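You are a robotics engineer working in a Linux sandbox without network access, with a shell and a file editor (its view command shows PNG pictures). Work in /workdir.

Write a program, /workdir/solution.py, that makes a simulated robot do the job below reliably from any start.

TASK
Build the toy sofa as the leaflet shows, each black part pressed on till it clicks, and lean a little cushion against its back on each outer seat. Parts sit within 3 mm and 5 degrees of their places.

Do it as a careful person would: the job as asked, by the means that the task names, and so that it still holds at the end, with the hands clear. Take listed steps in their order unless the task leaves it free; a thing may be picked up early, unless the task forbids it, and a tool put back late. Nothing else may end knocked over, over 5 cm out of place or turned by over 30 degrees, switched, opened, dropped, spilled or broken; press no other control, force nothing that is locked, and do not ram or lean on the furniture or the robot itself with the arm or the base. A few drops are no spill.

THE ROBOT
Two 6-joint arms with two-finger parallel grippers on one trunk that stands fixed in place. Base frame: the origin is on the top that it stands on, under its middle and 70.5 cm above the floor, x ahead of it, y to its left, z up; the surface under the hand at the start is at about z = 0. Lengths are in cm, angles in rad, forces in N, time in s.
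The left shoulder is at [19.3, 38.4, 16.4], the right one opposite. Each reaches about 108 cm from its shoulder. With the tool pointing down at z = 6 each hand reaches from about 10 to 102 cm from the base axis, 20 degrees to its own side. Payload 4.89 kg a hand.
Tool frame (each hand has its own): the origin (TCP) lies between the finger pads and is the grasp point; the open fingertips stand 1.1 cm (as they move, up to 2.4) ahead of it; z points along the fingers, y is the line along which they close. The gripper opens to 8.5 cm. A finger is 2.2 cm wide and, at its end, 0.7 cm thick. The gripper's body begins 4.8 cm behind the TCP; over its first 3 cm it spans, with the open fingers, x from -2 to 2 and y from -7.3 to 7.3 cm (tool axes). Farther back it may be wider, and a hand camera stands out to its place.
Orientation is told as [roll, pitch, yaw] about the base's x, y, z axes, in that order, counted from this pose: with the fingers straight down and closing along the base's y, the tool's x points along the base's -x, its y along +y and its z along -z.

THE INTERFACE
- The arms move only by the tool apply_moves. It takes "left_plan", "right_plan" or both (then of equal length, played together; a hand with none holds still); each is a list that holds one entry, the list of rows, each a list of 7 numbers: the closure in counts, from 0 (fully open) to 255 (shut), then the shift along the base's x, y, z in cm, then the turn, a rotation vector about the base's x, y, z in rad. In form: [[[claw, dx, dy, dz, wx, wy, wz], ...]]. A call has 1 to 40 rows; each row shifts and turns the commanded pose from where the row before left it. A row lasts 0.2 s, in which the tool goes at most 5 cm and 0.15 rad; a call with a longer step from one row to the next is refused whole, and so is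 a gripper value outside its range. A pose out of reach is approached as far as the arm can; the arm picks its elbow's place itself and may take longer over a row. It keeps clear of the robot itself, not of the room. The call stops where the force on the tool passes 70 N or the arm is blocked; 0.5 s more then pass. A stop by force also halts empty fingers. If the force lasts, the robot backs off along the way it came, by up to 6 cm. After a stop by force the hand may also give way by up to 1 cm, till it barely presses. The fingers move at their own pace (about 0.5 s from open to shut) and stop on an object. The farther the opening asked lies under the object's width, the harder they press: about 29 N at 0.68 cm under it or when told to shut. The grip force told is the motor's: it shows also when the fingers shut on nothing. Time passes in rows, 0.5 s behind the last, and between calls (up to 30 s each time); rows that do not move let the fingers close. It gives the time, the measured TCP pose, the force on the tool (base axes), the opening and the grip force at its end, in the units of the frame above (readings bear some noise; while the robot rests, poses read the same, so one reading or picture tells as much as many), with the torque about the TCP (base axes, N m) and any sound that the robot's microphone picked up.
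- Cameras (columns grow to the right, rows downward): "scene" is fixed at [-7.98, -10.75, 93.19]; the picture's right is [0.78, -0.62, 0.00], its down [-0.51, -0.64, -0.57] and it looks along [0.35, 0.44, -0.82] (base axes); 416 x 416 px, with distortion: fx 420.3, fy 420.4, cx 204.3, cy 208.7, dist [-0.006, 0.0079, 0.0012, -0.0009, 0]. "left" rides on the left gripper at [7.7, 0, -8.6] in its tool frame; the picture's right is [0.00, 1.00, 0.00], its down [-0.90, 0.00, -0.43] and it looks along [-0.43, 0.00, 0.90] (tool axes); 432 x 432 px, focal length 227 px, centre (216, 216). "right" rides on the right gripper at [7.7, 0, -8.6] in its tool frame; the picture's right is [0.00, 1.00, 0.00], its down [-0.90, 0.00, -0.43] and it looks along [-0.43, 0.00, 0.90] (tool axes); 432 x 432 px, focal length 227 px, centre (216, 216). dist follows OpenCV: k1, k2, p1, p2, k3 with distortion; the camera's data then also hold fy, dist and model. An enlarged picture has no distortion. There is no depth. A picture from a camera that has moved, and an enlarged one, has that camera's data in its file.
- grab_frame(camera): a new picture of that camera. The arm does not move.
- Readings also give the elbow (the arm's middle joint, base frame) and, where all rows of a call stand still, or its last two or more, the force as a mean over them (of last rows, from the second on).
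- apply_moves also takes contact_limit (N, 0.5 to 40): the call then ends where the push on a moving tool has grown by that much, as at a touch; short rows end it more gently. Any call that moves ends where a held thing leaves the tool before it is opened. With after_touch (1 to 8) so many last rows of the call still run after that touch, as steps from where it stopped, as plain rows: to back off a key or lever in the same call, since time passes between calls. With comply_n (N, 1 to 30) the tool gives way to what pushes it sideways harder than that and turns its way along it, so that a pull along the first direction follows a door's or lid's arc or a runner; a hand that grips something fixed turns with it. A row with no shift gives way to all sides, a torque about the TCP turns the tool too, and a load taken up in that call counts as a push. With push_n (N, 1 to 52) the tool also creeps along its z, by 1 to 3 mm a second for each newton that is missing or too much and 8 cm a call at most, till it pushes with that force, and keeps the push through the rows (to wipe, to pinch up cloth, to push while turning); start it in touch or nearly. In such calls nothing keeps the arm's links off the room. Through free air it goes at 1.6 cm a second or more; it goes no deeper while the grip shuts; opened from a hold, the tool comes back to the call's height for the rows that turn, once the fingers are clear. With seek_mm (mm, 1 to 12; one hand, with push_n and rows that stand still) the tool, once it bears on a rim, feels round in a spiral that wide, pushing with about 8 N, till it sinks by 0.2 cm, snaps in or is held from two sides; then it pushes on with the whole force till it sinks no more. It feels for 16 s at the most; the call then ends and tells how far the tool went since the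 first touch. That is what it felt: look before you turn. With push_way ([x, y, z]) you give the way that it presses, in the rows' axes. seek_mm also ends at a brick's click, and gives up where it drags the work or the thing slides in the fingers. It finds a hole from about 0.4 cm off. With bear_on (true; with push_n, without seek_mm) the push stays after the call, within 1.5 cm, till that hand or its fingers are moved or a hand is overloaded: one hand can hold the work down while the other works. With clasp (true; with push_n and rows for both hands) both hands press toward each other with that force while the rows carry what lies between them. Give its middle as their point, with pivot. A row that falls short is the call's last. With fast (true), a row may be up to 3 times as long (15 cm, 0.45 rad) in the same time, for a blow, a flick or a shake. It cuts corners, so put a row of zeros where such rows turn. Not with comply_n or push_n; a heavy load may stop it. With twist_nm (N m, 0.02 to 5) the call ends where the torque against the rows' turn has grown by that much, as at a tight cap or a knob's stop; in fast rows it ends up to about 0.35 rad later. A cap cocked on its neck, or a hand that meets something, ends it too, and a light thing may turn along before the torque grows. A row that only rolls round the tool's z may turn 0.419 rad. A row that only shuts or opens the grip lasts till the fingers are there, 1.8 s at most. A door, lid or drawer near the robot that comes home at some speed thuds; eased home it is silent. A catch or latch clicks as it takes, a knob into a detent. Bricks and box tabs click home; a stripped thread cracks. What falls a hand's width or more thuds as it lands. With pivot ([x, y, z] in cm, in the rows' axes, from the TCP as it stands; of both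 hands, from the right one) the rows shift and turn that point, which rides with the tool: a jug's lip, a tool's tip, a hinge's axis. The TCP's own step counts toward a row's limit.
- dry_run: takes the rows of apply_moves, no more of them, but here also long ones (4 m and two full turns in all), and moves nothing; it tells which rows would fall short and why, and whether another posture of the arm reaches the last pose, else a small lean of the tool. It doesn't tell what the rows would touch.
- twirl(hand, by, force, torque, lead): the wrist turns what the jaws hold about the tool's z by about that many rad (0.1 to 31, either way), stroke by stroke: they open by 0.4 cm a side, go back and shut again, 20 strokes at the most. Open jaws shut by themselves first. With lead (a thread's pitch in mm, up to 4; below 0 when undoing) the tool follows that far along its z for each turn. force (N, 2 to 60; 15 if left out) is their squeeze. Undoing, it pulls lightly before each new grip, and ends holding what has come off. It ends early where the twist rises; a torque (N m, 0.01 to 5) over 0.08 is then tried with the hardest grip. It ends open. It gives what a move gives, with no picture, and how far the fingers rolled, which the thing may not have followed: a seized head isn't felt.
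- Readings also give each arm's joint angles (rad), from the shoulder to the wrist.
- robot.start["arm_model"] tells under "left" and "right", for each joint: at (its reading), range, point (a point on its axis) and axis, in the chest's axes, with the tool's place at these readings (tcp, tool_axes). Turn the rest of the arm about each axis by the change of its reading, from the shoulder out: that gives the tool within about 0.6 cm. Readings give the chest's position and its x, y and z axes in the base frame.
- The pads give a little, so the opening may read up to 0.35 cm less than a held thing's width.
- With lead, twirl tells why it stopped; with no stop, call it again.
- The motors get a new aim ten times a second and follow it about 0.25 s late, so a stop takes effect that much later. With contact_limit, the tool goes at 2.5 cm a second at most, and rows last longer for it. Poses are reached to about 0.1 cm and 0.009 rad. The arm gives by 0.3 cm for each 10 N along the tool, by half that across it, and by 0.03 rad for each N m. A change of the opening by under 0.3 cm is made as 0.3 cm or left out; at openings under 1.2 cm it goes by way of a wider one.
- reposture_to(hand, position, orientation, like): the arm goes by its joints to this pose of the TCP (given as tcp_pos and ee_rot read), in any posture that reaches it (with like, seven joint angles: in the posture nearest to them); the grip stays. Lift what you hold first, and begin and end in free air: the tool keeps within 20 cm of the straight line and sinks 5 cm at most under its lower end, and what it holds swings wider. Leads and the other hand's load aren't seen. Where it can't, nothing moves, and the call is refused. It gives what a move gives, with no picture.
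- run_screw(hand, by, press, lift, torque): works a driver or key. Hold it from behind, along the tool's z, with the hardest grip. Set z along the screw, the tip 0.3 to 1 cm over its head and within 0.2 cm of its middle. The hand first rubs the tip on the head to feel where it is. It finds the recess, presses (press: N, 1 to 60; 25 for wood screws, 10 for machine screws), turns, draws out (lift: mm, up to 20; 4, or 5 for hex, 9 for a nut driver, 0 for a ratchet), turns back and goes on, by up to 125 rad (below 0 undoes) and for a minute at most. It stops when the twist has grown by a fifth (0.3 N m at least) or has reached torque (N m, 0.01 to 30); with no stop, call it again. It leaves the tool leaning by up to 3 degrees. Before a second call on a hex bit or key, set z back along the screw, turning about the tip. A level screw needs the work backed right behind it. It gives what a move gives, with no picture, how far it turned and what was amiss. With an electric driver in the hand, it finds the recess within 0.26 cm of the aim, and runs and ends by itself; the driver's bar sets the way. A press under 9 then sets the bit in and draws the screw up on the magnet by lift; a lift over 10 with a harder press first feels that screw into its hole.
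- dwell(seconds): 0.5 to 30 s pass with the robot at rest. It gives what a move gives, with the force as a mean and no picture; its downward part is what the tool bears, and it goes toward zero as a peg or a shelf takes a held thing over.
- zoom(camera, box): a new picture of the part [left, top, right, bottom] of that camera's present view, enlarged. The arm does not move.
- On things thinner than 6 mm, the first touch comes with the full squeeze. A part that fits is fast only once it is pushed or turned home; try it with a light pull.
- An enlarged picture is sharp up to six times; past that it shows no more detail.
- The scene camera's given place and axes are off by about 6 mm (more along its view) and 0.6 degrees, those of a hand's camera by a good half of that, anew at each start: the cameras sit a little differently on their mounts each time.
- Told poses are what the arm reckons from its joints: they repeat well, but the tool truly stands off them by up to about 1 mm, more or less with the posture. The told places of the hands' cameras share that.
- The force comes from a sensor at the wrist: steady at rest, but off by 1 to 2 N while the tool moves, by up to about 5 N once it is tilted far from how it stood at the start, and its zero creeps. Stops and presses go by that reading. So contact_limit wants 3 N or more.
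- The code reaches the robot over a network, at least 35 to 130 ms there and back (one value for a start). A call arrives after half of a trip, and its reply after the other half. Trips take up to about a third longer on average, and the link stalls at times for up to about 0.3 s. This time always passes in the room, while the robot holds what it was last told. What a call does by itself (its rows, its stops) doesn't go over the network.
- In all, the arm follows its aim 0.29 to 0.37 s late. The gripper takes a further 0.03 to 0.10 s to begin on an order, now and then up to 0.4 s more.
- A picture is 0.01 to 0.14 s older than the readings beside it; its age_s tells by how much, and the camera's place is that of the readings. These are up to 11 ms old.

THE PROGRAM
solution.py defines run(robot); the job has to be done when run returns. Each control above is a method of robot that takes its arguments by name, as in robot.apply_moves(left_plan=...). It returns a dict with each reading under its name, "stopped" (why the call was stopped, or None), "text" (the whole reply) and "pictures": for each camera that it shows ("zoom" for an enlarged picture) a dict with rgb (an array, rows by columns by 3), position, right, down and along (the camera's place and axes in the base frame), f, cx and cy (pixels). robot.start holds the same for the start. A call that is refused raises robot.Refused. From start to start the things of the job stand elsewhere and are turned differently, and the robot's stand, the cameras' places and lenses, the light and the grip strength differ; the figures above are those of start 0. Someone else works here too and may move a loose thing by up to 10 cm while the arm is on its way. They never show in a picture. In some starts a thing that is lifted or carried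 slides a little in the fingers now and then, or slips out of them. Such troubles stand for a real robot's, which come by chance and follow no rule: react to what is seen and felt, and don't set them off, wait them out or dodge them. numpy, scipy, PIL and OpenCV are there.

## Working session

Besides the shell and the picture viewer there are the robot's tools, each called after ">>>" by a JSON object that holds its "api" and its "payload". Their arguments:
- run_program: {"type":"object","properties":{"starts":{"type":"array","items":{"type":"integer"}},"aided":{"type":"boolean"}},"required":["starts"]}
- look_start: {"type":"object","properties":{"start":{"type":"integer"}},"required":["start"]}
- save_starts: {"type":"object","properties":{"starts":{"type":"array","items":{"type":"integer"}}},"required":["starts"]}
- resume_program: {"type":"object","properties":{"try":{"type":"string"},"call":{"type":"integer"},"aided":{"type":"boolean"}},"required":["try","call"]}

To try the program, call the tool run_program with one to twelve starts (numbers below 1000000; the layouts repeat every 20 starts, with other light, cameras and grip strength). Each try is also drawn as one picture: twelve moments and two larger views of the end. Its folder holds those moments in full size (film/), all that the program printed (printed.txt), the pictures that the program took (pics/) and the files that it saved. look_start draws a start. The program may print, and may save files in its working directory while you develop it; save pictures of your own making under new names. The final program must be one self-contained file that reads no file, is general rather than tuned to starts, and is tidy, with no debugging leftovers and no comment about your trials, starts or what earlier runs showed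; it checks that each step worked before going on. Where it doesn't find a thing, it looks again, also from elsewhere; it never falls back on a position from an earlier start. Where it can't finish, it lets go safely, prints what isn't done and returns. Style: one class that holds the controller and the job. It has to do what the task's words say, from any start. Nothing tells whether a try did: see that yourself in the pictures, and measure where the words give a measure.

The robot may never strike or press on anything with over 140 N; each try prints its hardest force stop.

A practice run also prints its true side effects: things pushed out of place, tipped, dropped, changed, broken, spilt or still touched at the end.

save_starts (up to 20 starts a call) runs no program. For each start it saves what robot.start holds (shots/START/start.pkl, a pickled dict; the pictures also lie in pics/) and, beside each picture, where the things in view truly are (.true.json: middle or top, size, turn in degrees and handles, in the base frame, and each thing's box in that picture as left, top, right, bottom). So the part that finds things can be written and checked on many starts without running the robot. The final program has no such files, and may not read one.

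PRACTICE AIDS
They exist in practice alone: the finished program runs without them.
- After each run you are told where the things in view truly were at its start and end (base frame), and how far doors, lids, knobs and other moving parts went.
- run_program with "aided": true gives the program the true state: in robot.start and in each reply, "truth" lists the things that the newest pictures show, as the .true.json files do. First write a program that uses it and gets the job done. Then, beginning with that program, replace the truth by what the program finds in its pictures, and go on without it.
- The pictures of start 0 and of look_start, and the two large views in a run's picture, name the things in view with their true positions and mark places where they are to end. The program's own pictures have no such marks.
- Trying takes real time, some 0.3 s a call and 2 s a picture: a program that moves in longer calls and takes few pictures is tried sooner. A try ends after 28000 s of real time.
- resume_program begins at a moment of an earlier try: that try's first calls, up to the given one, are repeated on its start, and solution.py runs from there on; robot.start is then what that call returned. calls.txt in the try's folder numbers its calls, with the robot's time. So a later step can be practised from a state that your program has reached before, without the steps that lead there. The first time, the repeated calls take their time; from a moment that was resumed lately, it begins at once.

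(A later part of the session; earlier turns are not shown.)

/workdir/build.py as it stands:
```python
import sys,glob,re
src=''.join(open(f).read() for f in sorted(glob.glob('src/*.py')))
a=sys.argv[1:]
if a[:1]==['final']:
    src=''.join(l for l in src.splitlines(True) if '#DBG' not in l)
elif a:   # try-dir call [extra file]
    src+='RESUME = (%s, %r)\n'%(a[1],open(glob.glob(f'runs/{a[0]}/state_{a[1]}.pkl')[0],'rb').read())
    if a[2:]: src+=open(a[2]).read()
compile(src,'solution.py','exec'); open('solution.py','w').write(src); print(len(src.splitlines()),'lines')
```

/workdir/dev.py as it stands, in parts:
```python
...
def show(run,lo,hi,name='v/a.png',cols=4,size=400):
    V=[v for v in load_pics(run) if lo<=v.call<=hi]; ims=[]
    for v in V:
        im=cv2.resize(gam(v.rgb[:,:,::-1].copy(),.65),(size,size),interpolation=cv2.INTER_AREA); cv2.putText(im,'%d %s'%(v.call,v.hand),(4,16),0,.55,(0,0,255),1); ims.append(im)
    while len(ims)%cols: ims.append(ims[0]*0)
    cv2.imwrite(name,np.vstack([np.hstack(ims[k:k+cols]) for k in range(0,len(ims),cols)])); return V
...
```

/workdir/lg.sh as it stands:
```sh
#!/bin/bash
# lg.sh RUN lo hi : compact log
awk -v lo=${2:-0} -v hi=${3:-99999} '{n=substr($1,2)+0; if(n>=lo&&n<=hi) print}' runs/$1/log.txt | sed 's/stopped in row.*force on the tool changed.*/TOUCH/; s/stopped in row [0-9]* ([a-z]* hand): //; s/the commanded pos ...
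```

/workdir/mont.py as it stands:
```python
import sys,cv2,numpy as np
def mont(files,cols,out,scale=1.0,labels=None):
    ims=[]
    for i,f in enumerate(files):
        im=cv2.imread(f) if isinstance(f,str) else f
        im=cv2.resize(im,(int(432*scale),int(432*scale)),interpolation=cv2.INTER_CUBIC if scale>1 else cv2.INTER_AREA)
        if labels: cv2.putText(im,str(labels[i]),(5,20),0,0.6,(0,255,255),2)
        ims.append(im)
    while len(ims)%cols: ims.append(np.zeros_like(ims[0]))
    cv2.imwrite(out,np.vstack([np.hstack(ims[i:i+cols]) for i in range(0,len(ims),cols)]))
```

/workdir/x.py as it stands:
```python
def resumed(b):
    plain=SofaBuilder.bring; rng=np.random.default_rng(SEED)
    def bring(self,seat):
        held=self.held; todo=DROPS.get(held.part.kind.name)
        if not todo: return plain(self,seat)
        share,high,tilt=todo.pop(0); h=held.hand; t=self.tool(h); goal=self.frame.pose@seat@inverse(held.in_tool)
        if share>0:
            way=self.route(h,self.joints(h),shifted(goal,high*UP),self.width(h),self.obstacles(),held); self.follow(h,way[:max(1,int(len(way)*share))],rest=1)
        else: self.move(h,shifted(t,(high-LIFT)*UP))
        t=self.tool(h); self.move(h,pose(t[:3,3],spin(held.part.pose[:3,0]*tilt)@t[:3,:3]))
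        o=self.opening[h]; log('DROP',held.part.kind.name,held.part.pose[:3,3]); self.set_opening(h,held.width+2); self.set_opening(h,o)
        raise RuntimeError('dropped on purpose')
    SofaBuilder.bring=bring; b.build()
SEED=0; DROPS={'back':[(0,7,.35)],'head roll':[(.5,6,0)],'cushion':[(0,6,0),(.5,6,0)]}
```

```bash
cd /workdir && python3 build.py 015_start9 222 x.py
```

```text
1779 lines
```

>>> {"api": "resume_program", "payload": {"try": "015_start9", "call": 222}}

```text
start 9: the program ran to its end; ended at 1234 s after 388 calls; force stops 0; side effects: none; picture: runs/018_start9/film.png
truly, at the start (base frame, cm): toy sofa frame middle [31.9, 5.8, 1.8], turned 88.0 degrees; toy cushion middle [47.0, -11.5, 2.8], turned -87.0 degrees; toy cushion middle [47.4, -18.9, 2.8], turned -87.0 degrees; toy sofa seat middle [23.6, -20.6, 1.5], turned 179.0 degrees; toy sofa seat middle [31.7, -14.7, 1.5], turned -86.0 degrees; toy sofa seat middle [40.6, -17.0, 1.5], turned -89.0 degrees; toy sofa arm middle [22.1, 42.0, 1.6], turned 32.0 degrees; toy sofa arm middle [25.1, 26.0, 1.6], turned -95.0 degrees; toy sofa back middle [34.0, 34.4, 4.2], turned -82.0 degrees; toy head roll middle [25.1, 33.1, 1.7], turned -68.0 degrees; red plush dog middle [71.7, 50.6, 10.3]; pink and blue spiky ball middle [53.6, 46.9, 5.9], turned 13.0 degrees; green and orange spiky ball middle [57.9, 36.9, 5.9], turned 11.0 degrees; grey plush raccoon middle [72.0, 32.6, 9.0]; toy sofa leaflet middle [64.9, -1.3, 13.3], turned -87.0 degrees; teal fish ball middle [47.8, 38.4, 5.2], turned -90.0 degrees
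truly, at the end (base frame, cm): toy sofa frame middle [31.7, 5.8, 1.8], turned 89.0 degrees; toy cushion middle [47.0, -11.5, 2.8], turned -86.0 degrees; toy cushion middle [47.4, -18.9, 2.8], turned -87.0 degrees; toy sofa seat middle [32.3, 5.8, 3.4], turned 178.0 degrees; toy sofa seat middle [32.2, 0.0, 3.4], turned -91.0 degrees; toy sofa seat middle [32.4, 11.6, 3.4], turned 88.0 degrees; toy sofa arm middle [32.6, -4.1, 4.7], turned -91.0 degrees; toy sofa arm middle [33.0, 15.8, 4.7], turned 89.0 degrees; toy sofa back middle [39.6, 34.6, 2.0], turned -82.0 degrees; toy head roll middle [25.0, 33.1, 1.7], turned -68.0 degrees
Trying the back anew: dropped on purpose.
Trying the back anew: the fingers did not close on the back as planned.
Trying the back anew: the fingers did not close on the back as planned.
Trying the back anew: the fingers did not close on the back as planned.
Trying the back anew: the fingers did not close on the back as planned.
Trying the back anew: the fingers did not close on the back as planned.
Trying the back anew: the fingers did not close on the back as planned.
Trying the back anew: the fingers did not close on the back as planned.
Trying the back anew: the fingers did not close on the back as planned.
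Trying the back anew: the fingers did not close on the back as planned.
Not done: back, head roll, left cushion, right cushion.
```

```bash
cd /workdir && ./lg.sh 018_start9 222 275 200; grep "inspected\|hover\|gripped" runs/018_start9/log.txt | tail -6 | cut -c1-150; C=$(grep -m2 "inspected back" runs/018_start9/log.txt | tail -1 | tr -d '[' | cut -d' ' -f1); python3 - <<E
exec(open('dev.py').read())
show('018_start9',234,256)
E
```

```text
[222 408s] ===== back
[225 412s] stock [34. 34.31] ba2(34.0,34.3,3.8)1.00 he2(25.1,33.0,1.7)0.96 cu2(46.9,-11.5,2.8)0.94 cu2(47.4,-18.9,2.8)0.91 cu2(47.2,49.4,2.8)0.58
[225 412s] inspected back [33.99 34.34 3.8 ] top [0. 0. 1.] x [ 0.15 -0.99 0. ] proof 0.0 score 0.998
[229 424s] plan right cost 1.828 width 2.2 grasp [-0. 0. 2.07] [ 0. 0. -1.] tilts 0.0 0.0 to [28.18 6.05 5.7 ]
[230 424s] hover 96.2 0.944 [ 0.05 -0.08 -0.01] 0.204
[233 430s] gripped 2.18 28.9 [0.2, -0.9, 0.1] [0.04 0.03 0.11]
[236 435s] DROP back [34.8 34.39 10.91]
[238 438s] MISHAP dropped on purpose 
[239 440s] ===== back
[239 440s] search for ['back'] [35. 33. 2.]
[242 443s] stock [35. 33.] cu2(46.9,-11.5,2.8)0.94 cu2(47.4,-18.9,2.8)0.91 he2(25.2,33.0,1.7)0.89 ba1(39.6,34.6,1.1)0.65
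[247 455s] stock [39.57 34.59] cu2(46.9,-11.5,2.8)0.94 cu2(47.4,-18.9,2.8)0.91 he2(25.2,33.0,1.7)0.89 ba1(39.5,34.6,1.1)0.67
[253 468s] inspected back [39.52 34.65 1.1 ] top [-0.99 -0.15 -0. ] x [-0.15 0.99 -0. ] proof -0.147 score 0.673
[257 479s] plan right cost 6.25 width 6.6 grasp [-4.5 -1.53 0. ] [0. 1. 0.] tilts 0.0 0.0 to [39.52 34.65 1.1 ]
[258 479s] hover 95.8 0.714 [ 0.04 0. -0. ] 0.239
[261 484s] gripped 6.9 31.6 [0.6, -0.5, 0.7] [0.04 0.07 0.02]
[261 484s] MISHAP the fingers did not close on the back as planned 
[263 488s] ===== back
[266 492s] stock [39.52 34.65] cu2(46.9,-11.5,2.8)0.94 cu2(47.4,-18.9,2.8)0.91 he2(25.2,33.0,1.7)0.89 ba1(39.6,34.6,1.1)0.69
[274 512s] inspected back [39.61 34.61 1.1 ] top [-0.99 -0.14 0. ] x [-0.14 0.99 0. ] proof -0.292 score 0.692
[531 1063s] inspected back [39.39 34.48  1.1 ] top [0.99 0.13 0.  ] x [ 0.13 -0.99 -0.  ] proof -0.3 score 0.683
[536 1073s] hover 95.8 0.816 [-0.07  0.05 -0.01] 0.132
[539 1079s] gripped 6.9 31.7 [2.2, -2.0, 3.0] [-0.01 -0.01  0.03]
[594 1202s] inspected back [39.23 34.58  1.1 ] top [0.99 0.14 0.  ] x [ 0.14 -0.99  0.  ] proof -0.3 score 0.702
[599 1212s] hover 95.8 0.818 [ 0.03 -0.01  0.  ] 0.304
[602 1218s] gripped 6.9 32.1 [0.4, 0.6, 1.7] [-0.03  0.04 -0.03]
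```

View /workdir/v/a.png

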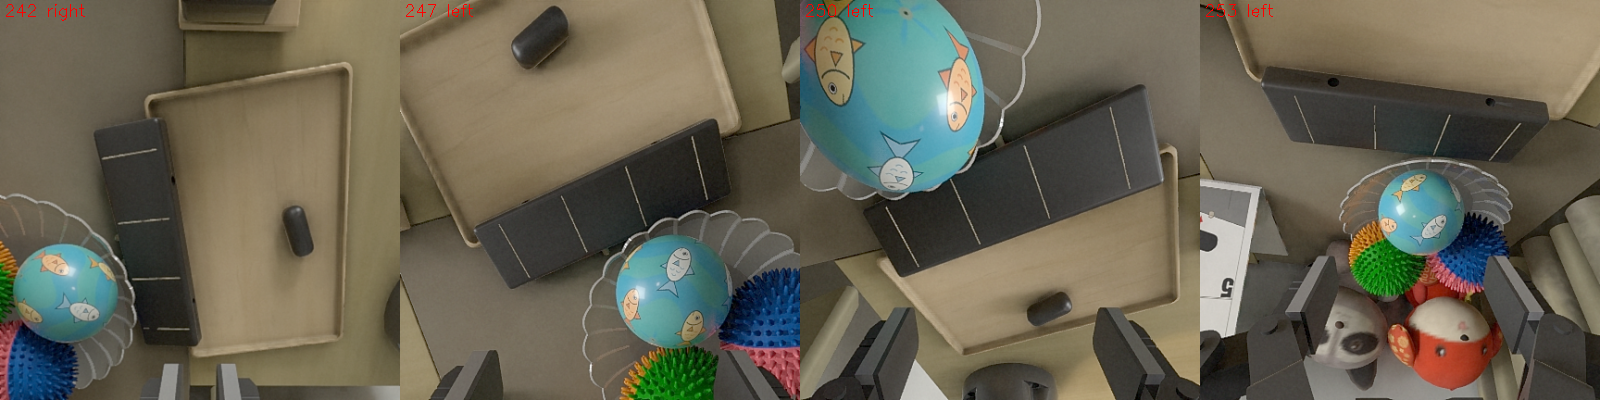

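```bash
cd /workdir && ls && wc -l src/*.py
```

```text
build.py
collect.py
data
dev.py
ed.py
ih.py
ih2.py
lg.sh
lib0.py
meas.py
mont.py
pics
pk.py
runs
shots
show.py
solution.py
src
src_bak1
src_bak2
start0
t1.py
t10.py
t11.py
t12.py
t13.py
t14.py
t15.py
t16.py
t17.py
t2.py
t3.py
t4.py
t5.py
t6.py
t7.py
t8.py
t8a.txt
t9.py
util.py
v
x.py
x1.py
x2.py
x3.py
x4.py
  243 src/a_geom.py
  128 src/b_things.py
  332 src/c_vision.py
  101 src/c_wgrasp.py
  280 src/d_motion.py
  634 src/e_job.py
   46 src/z_debug.py
 1764 total
```

```bash
cd /workdir && cat src/a_geom.py src/b_things.py
```

```text
"""Builds the toy sofa with two arms and their hand cameras. Lengths are in cm, angles in rad."""
import collections
import functools
import itertools
from types import SimpleNamespace as Record

import cv2
import numpy as np
from scipy.spatial.transform import Rotation

# ---------------------------------------------------------------- poses

HANDS = ("right", "left")
UP = np.array([0.0, 0.0, 1.0])
FINGERS_DOWN = np.diag([-1.0, 1.0, -1.0])
MIRROR = np.diag([1.0, -1.0, 1.0, 1.0])


def pose(position=(0, 0, 0), rotation=None):
    matrix = np.eye(4)
    matrix[:3, 3] = position
    if rotation is not None:
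        matrix[:3, :3] = rotation
    return matrix


def spin(vector):
    return cv2.Rodrigues(np.asarray(vector, float))[0]


def spin_of(rotation):
    return Rotation.from_matrix(rotation).as_rotvec()


def flat_pose(x, y, z, yaw):
    return pose((x, y, z), spin(UP * yaw))


def facing_down(position, yaw=0.0, pitch=0.0):
    """A tool pose with the fingers down."""
    return pose(position, spin(UP * yaw) @ spin((0, pitch, 0)) @ FINGERS_DOWN)


def yaw_of(matrix):
    return np.arctan2(matrix[1, 0], matrix[0, 0])


def inverse(matrix):
    return pose(-matrix[:3, :3].T @ matrix[:3, 3], matrix[:3, :3].T)


def carry(matrix, points):
    return np.asarray(points, float) @ matrix[:3, :3].T + matrix[:3, 3]


def shifted(matrix, shift):
    return pose(matrix[:3, 3] + shift, matrix[:3, :3])


def backed(tool, by):
    """A tool pose drawn back along its fingers."""
    return shifted(tool, -by * tool[:3, 2])


def unit(vector):
    return vector / (np.linalg.norm(vector, axis=-1, keepdims=True) + 1e-12)


def apart(a, b):
    """Distance and angle between two poses."""
    cosine = (np.trace(a[:3, :3].T @ b[:3, :3]) - 1) / 2
    return np.linalg.norm(a[:3, 3] - b[:3, 3]), np.arccos(np.clip(cosine, -1, 1))


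def line(a, b, step=4.5, turn=0.13):
    """The poses on the straight way from a to b, without a."""
    shift, twist = b[:3, 3] - a[:3, 3], spin_of(b[:3, :3] @ a[:3, :3].T)
    count = int(max(1, np.ceil(np.linalg.norm(shift) / step), np.ceil(np.linalg.norm(twist) / turn)))
    return [pose(a[:3, 3] + shift * k / count, spin(twist * k / count) @ a[:3, :3]) for k in range(1, count + 1)]


def box_distance(points, boxes):
    """Signed distance of points from the nearest of the boxes, (pose, half sizes) each."""
    columns = np.ascontiguousarray(np.reshape(points, (-1, 3)).T)
    nearest = np.full(columns.shape[1], np.inf)
    for place, half in boxes:
        beyond = np.abs(place[:3, :3].T @ (columns - place[:3, 3:])) - half[:, None]
        nearest = np.minimum(nearest, np.sqrt((np.maximum(beyond, 0) ** 2).sum(0)) + np.minimum(beyond.max(0), 0))
    return nearest.reshape(points.shape[:-1])


def tilt_of(tools):
    """The angle between the fingers and straight down."""
    return np.arccos(np.clip(-tools[..., 2, 2], -1, 1))


CORNERS = np.array(list(itertools.product((-1.0, 1.0), repeat=3)))

# ---------------------------------------------------------------- the robot's body

# The right arm's measures; the left arm is its mirror image.
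SHOULDER = np.array([6.0, -42.0, 16.4])
UPPER_ARM, FOREARM, SIDE_STEP, WRIST_STEP, TOOL_LENGTH = 42.5, 39.2, 13.4, 10.0, 24.2
JOINT_LOW = np.array([-2.9, -1.55, 0.25, -1.05, 0.35, -2.98])
JOINT_HIGH = np.array([2.9, 1.85, 2.82, 4.6, 2.79, 2.98])
CAMERA_PLACE = np.array([7.7, 0.0, -8.6])
CAMERA_ALONG = np.array([-0.4305, 0.0, 0.9026])
FULL_OPENING = 8.5
MAST = np.array([[0, 0, 3, 5.2], [0, 0, 9, 4.5], [6, 0, 13.5, 3.6], [0, 0, 14, 4], [-6, 0, 13.5, 3.6]]
                + [[-0.33 * k, 0, 15 + k, 3.2] for k in range(4, 70, 4)])


def other_hand(hand):
    return HANDS[hand == "right"]


def shoulder_of(hand):
    return SHOULDER * [1, 1 if hand == "right" else -1, 1]


def all_joints(hand, tools):
    """Joint angles (N, 6) for tool poses with the elbow up; NaN where they are out of reach."""
    tools = np.reshape(tools, (-1, 4, 4))
    if hand == "left":
        tools = MIRROR @ tools @ MIRROR
    (xx, xy, xz), (zx, zy, zz) = tools[:, :3, 0].T, tools[:, :3, 2].T
    dx, dy, dz = (tools[:, :3, 3] - TOOL_LENGTH * tools[:, :3, 2] - SHOULDER).T
    radius = np.hypot(dx, dy)
    pan = np.arctan2(dy, dx) - np.arcsin(SIDE_STEP / np.maximum(radius, SIDE_STEP))
    c, s = np.cos(pan), np.sin(pan)
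    z_out, z_side, x_out, x_side = zx * c + zy * s, zy * c - zx * s, xx * c + xy * s, xy * c - xx * s
    pitch = np.arctan2(-z_out, -zz)
    cp, sp = np.cos(pitch), np.sin(pitch)
    out, high = dx * c + dy * s - WRIST_STEP * cp, dz + WRIST_STEP * sp
    cosine = np.clip((out ** 2 + high ** 2 - UPPER_ARM ** 2 - FOREARM ** 2) / (2 * UPPER_ARM * FOREARM), -1, 1)
    elbow = np.arccos(cosine)
    lift = np.arctan2(out, high) - np.arctan2(FOREARM * np.sin(elbow), UPPER_ARM + FOREARM * cosine)
    side = np.arccos(np.clip(z_side, -1, 1))
    roll = np.arctan2(x_side * np.sin(side) + z_side * (x_out * sp + xz * cp), xz * sp - x_out * cp)
    angles = np.stack([pan, lift, elbow, lift + elbow - pitch, side, roll], 1)
    reached = (radius > SIDE_STEP + 2.5) & ((angles > JOINT_LOW) & (angles < JOINT_HIGH)).all(1)
    return np.where(reached[:, None], angles, np.nan)


def joints_for(hand, tool):
    angles = all_joints(hand, tool)[0]
    return None if np.isnan(angles[0]) else angles


def arm_shape(hand, angles):
    """Tool poses (N, 4, 4) and the arm's covering spheres (N, M, 4) for rows of joint angles."""
    pan, lift, elbow, wrist, side, roll = np.atleast_2d(angles).T[:, :, None]
    out = np.hstack([np.cos(pan), np.sin(pan), 0 * pan])
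    left = np.hstack([-np.sin(pan), np.cos(pan), 0 * pan])
    pitch = lift + elbow - wrist
    link = np.cos(pitch) * out - np.sin(pitch) * UP
    z = np.cos(side) * left - np.sin(side) * (np.sin(pitch) * out + np.cos(pitch) * UP)
    x = -np.cos(roll) * link - np.sin(roll) * np.cross(z, link)
    top = SHOULDER + 0 * out
    bend = top + UPPER_ARM * (np.sin(lift) * out + np.cos(lift) * UP)
    end = bend + FOREARM * (np.sin(lift + elbow) * out + np.cos(lift + elbow) * UP)
    centre = end + SIDE_STEP * left + WRIST_STEP * link
    tools = np.tile(np.eye(4), (len(out), 1, 1))
    tools[:, :3] = np.stack([x, np.cross(z, x), z, centre + TOOL_LENGTH * z], -1)
    balls = [(top - 13 * UP, 7.6), (top - 6 * UP, 6.2), (top + UP, 6.3), (top + 7 * left, 6.1), (top + 15 * left, 6.6)]
    balls += [(top + 13.8 * left + (bend - top) * k / 7, 6.2 if k in (1, 7) else 5.2) for k in range(1, 8)]
    balls += [(bend + 7 * left, 6.0), (bend + left, 6.0)]
    balls += [(bend + 0.7 * left + (end - bend) * k / 7, 4.6) for k in range(1, 7)]
    balls += [(end + k * left, 4.5) for k in (-1, 6.5, SIDE_STEP)]
    balls += [(centre - k * link, 4.5) for k in (11.5, 5)] + [(centre + k * z, 4.5) for k in (-1.5, 4, 9)]
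    spheres = np.stack([np.hstack([place, np.full((len(out), 1), radius)]) for place, radius in balls], 1)
    if hand == "left":
        return MIRROR @ tools @ MIRROR, spheres * [1, -1, 1, 1]
    return tools, spheres


def stations(hand, start, end):
    """Rows of joint angles that a way from start to end might pass, the plainest first."""
    def beside(angles, shifts):
        rows = all_joints(hand, [shifted(arm_shape(hand, angles)[0][0], shift) for shift in shifts])
        return list(rows[np.abs(rows - angles).max(1) < 2])

    rows, chance = [(start + end) / 2], np.random.default_rng(0)
    for by in (3, 7, 12, 20):
        rows += beside(start, [by * UP]) + beside(end, [by * UP])
    for (up, out), angles in itertools.product(((5, 5), (12, 12), (2, 10)), (start, end)):
        rows += beside(angles, ring(up * UP, out, 6)[0])
    for share, (lift, elbow) in itertools.product((0.0, 0.5, 1.0), ((0.1, 1.5), (-0.3, 1.9))):
        pan, roll = (start + (end - start) * share)[[0, 5]]
        rows.append([pan, lift, elbow, lift + elbow, np.pi / 2, roll])
    scattered = start + chance.random((90, 1)) * (end - start) + chance.normal(0, 0.35, (90, 6))
    return np.vstack([rows, scattered.clip(JOINT_LOW + 0.1, JOINT_HIGH - 0.1)])


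def swing(hand, start, end):
    """Rows of joint angles from start to end, two for each row of a move."""
    tools = arm_shape(hand, np.linspace(start, end, 9))[0]
    shift, turn = np.max([apart(a, b) for a, b in zip(tools, tools[1:])], 0) * 8
    count = 1 + int(max(shift / 3.8, turn / 0.13, np.abs(end - start).max() / 0.16))
    return np.linspace(start, end, 2 * count + 1)


TRUNK_SPHERES, WRIST_SPHERES = 12, 20   # the spheres up to the elbow, and from the wrist on


def tip_reach(opening):
    """How far the fingertips stand ahead of the TCP."""
    return 1.1 + 5.715 * (np.sqrt(1 - (opening / 11.43 - 0.11) ** 2) - 0.774)


def hand_spheres(opening):
    """Covering spheres of the gripper and its camera in the tool's frame."""
    y, tip = opening / 2, tip_reach(opening)
    pads = [[x, s * (y + 0.38), tip - z, 0.38] for s in (-1, 1) for z in (0.38, 1.4, 2.6) for x in (-0.72, 0, 0.72)]
    links = [(y + 0.8, tip - 1.4, 0.65), (y + 0.8, tip - 2.6, 0.65), (y + 0.9, tip - 4.4, 1.4), (y + 1.1, -5.6, 2.0),
             (3.6, -8.0, 2.3), *np.linspace((y + 2.4, tip - 5.3, 1.25), (5.9, -6.6 - y / 2, 1.3), 3)]
    links = [[0, s * side, z, radius] for s in (-1, 1) for side, z, radius in links]
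    body = [[0, 0, -8.8, 4.0], [0, 0, -12, 4.2], [7.9, 0, -9.8, 2.9], [5, 0, -11.5, 2.2], [-3.9, 0, -9.6, 2.6],
            [-3.9, 0, -11.4, 2.6]]
    return np.array(pads + links + body)


def box_spheres(half, radius=0.9):
    """Spheres that fill a box."""
    axes = [np.linspace(radius - h, h - radius, max(2, int(2 * h / 1.3))) for h in half]
    return np.array([[x, y, z, radius] for x in axes[0] for y in axes[1] for z in axes[2]])


def moved_spheres(tools, spheres):
    tools = np.reshape(tools, (-1, 4, 4))
    centres = spheres[:, :3] @ tools[:, :3, :3].transpose(0, 2, 1) + tools[:, None, :3, 3]
    return np.concatenate([centres, np.broadcast_to(spheres[:, 3:], centres.shape[:2] + (1,))], -1)


def box_gap(spheres, boxes):
    """Least gap between spheres and the table or the boxes, for each pose of a path."""
    return (np.minimum(box_distance(spheres[..., :3], boxes), spheres[..., 2]) - spheres[..., 3]).min(-1)


def sphere_gap(a, b):
    """Least gap between two sets of spheres, for each pose of a path."""
    a, b = a[..., :, None, :], b[..., None, :, :]
    return (np.linalg.norm(a[..., :3] - b[..., :3], axis=-1) - a[..., 3] - b[..., 3]).min((-1, -2))

# ---------------------------------------------------------------- the things of the job


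def ring(centre, radius, count=10):
    """Points and tangents of a level circle."""
    angles = np.arange(count) * 2 * np.pi / count
    spokes = np.c_[np.cos(angles), np.sin(angles), 0 * angles]
    return centre + radius * spokes, np.cross(UP, spokes)


def square(centre, half, reach, count=4):
    """Points and tangents along the sides of a level square."""
    spokes = np.repeat(ring(0, 1, 4)[0], count, 0)
    ways = np.cross(UP, spokes)
    return centre + half * spokes + ways * np.tile(np.linspace(-reach, reach, count), 4)[:, None], ways


def joined(lines):
    return [np.vstack(column) for column in zip(*lines)]


def make_kind(name, half, radius, finish, **more):
    """A box with rounded edges; its outline is traced from seeds on the edges and corners of its core."""
    half = np.array(half, float)
    core, spacing = half - radius, max(0.3, half.max() / 20)
    seeds, ways, signs = [], [], []
    for axis, corner in itertools.product(range(3), CORNERS):
        count = int(round(2 * core[axis] / spacing))
        for share in (np.arange(count) + 0.5) / max(count, 1) * 2 - 1:
            way = np.eye(3)[axis]
            seeds.append(core * (corner * (1 - way) + share * way))
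            ways.append(way * corner)
            signs.append(corner * (1 - way))
    count = int(2 * np.pi * radius / spacing) if radius > 0.4 else 0
    for k, corner in itertools.product(range(count), CORNERS):
        height = (2 * k + 1) / count - 1
        seeds.append(core * corner)
        ways.append(np.r_[np.sqrt(1 - height ** 2) * np.array([np.cos(2.4 * k), np.sin(2.4 * k)]), height])
        signs.append(corner)
    plain = dict(solids=[((0, 0, 0), half)], rim=False, skin=None, lines=None, seams=None, holes=[], press_at=[0])
    return Record(name=name, half=half, radius=radius, finish=finish, seeds=np.array(seeds), ways=np.array(ways),
                  signs=np.array(signs), **{**plain, **more})


def pillow(half):
    """Points on a cushion that is thickest in its middle and thins out to its seams."""
    u, v, side = np.array(list(itertools.product(*[np.sin(np.linspace(-1, 1, 11) * np.pi / 2)] * 2, (-1, 1)))).T
    return np.c_[u, side * ((1 - np.abs(u) ** 3) * (1 - np.abs(v) ** 3)) ** 0.68, v] * half


def make_tray(name, length, width, height, rails=()):
    """A tray, with rails across it at the given x; its origin lies in the middle of its rim's level."""
    ends = (0.25 - length / 2, length / 2 - 0.25, *rails)
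    walls = [((x, 0, 0.2 - height / 2), (0.25, width / 2, height / 2)) for x in ends]
    walls += [((0, s * (width / 2 - 0.25), 0.2 - height / 2), (length / 2, 0.25, height / 2)) for s in (-1, 1)]
    floor = ((0, 0, 0.2 - height + TRAY_FLOOR / 2), (length / 2, width / 2, TRAY_FLOOR / 2))
    return make_kind(name, (length / 2, width / 2, 0.2), 0.2, WOOD, solids=walls + [floor], level=height - 0.2,
                     rim=True)


# How a surface differs from what lies round it: both rows of `cues` weigh the step in log colour across its
# outline, and so does `edge`. Glossy faces mirror the table, and so fade, once seen flatter than `grazing`.
# A part is looked for where the colour is at least `alike`, and believed in from a score of `sure` on.
BLACK = Record(cues=np.array([[2.3, 0, -1.4], [3.0, 0, -3.0]]), edge=np.array([1.0, 0.2, -0.6]), grazing=0.33,
               alike=0.65, sure=0.6)
CREAM = Record(cues=np.array([[0, 0, -2.0], [4.0, 0, -4.0]]), edge=np.array([0.4, 0, -1.0]), grazing=0.0,
               alike=0.3, sure=0.76)
WOOD = Record(cues=np.array([[-3.5, -1.5, 0], [-3.5, -1.5, 0]]), edge=None, grazing=0.0)
CREAM_ON_BLACK = Record(cues=np.array([[0, 0, -2.0], [0, -1.0, 0]]), edge=CREAM.edge)
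SEAM = Record(edge=BLACK.edge)

TRAY_FLOOR = 0.5
PLATE_TOP = 0.8     # above the frame's origin; the frame's +y points to the sofa's rear
SEAT_PEGS = [(x, -0.6) for x in (-5.8, 0, 5.8)]
ROUND_PEGS = [(s * x, y) for s in (-1, 1) for x, y in ((9.95, -2.9), (9.95, 0.7), (6.0, 3.5))]

FRAME = make_kind(
    "frame", (11.1, 4.7, PLATE_TOP), 0.3, WOOD, level=1.6,
    solids=[((0, 0, -0.4), (11.1, 4.7, 1.2))] + [((*at, 1.3), (0.6, 0.6, 0.5)) for at in SEAT_PEGS]
    + [((*at, 1.35), (0.38, 0.38, 0.55)) for at in ROUND_PEGS],
    lines=joined([square((*at, 1.78), 0.454, 0.33) for at in SEAT_PEGS]
                 + [ring((*at, 1.88), 0.25) for at in ROUND_PEGS]))
SEAT = make_kind("seat", (2.8, 2.8, 1.0), 0.5, BLACK, seams=square((0, 0, 1.0), 2.2, 1.8, 6), holes=[(0, 0, 0.6)])
ARM = make_kind("arm", (1.1, 3.3, 2.3), 0.5, BLACK, holes=[(0, -1.8, 0.4), (0, 1.8, 0.4)],
                seams=(np.linspace((0, -2.5, 2.32), (0, 2.5, 2.32), 14), np.tile((0.0, 1, 0), (14, 1))))
BACK = make_kind("back", (11.1, 1.1, 3.3), 0.5, BLACK, holes=[(-6, 0, 0.4), (6, 0, 0.4)], press_at=[3.4, -3.4, 6, -6],
                 solids=[((0, 0, 0), (11.1, 1.1, 3.3)), ((0, 0, 3.7), (1.7, 0.38, 0.4))],
                 lines=joined([np.multiply(ring((x, 0, 3.95), 0.39), [[[1]], [[-1]]]) for x in (-1.3, 1.3)]))
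ROLL = make_kind("head roll", (2.6, 1.1, 1.2), 0.95, BLACK, holes=[(-1.3, 0, 0.4), (1.3, 0, 0.4)])
CUSHION = make_kind("cushion", (2.3, 0.75, 2.3), 0.5, CREAM, skin=pillow((2.3, 0.75, 2.3)))
LONG_TRAY = make_tray("tray of seats", 32.0, 15.0, 1.6, rails=(11.4, 13.6))
WIDE_TRAY = make_tray("tray of arms", 27.0, 18.0, 1.4)

# Each kind of part, how many there are, and which of its axes may be upright, with a penalty for the rare ones.
PARTS = {kind.name: Record(kind=kind, count=count, axes=axes) for kind, count, axes in (
    (SEAT, 3, {2: 0, 0: 0.1}), (ARM, 2, {0: 0, 2: 0, 1: 0.1}), (BACK, 1, {2: 0, 1: 0.05}), (ROLL, 1, {2: 0, 0: 0.2}),
    (CUSHION, 2, {2: 0, 1: 0.03}))}

# The 24 ways to turn a box onto its own axes.
QUARTER_TURNS = np.round(Rotation.create_group("O").as_matrix())


def make_thing(kind, place, score=1.0):
    """`riders` are the parts that sit on the thing, each with its pose on it."""
    return Record(kind=kind, pose=place, score=score, riders=[])


def members(thing):
    return [(thing.kind, np.eye(4))] + [(rider.kind, seat) for rider, seat in thing.riders]


def boxes_of(thing):
    return [(thing.pose @ seat @ pose(middle), np.array(half))
            for kind, seat in members(thing) for middle, half in kind.solids]


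def height_of(kind, rotation):
    """How far the middle of a part lies above its lowest point."""
    return np.abs(rotation[2]) @ (kind.half - kind.radius) + kind.radius


def resting(kind, axis):
    """A part on the table with the given axis upright, or a frame or tray as it stands."""
    if kind.finish is WOOD:
        return pose(UP * kind.level)
    rotation = np.roll(np.eye(3), 2 - axis, 0)
    return pose(UP * (kind.half[axis] + TRAY_FLOOR / 2), rotation)
```

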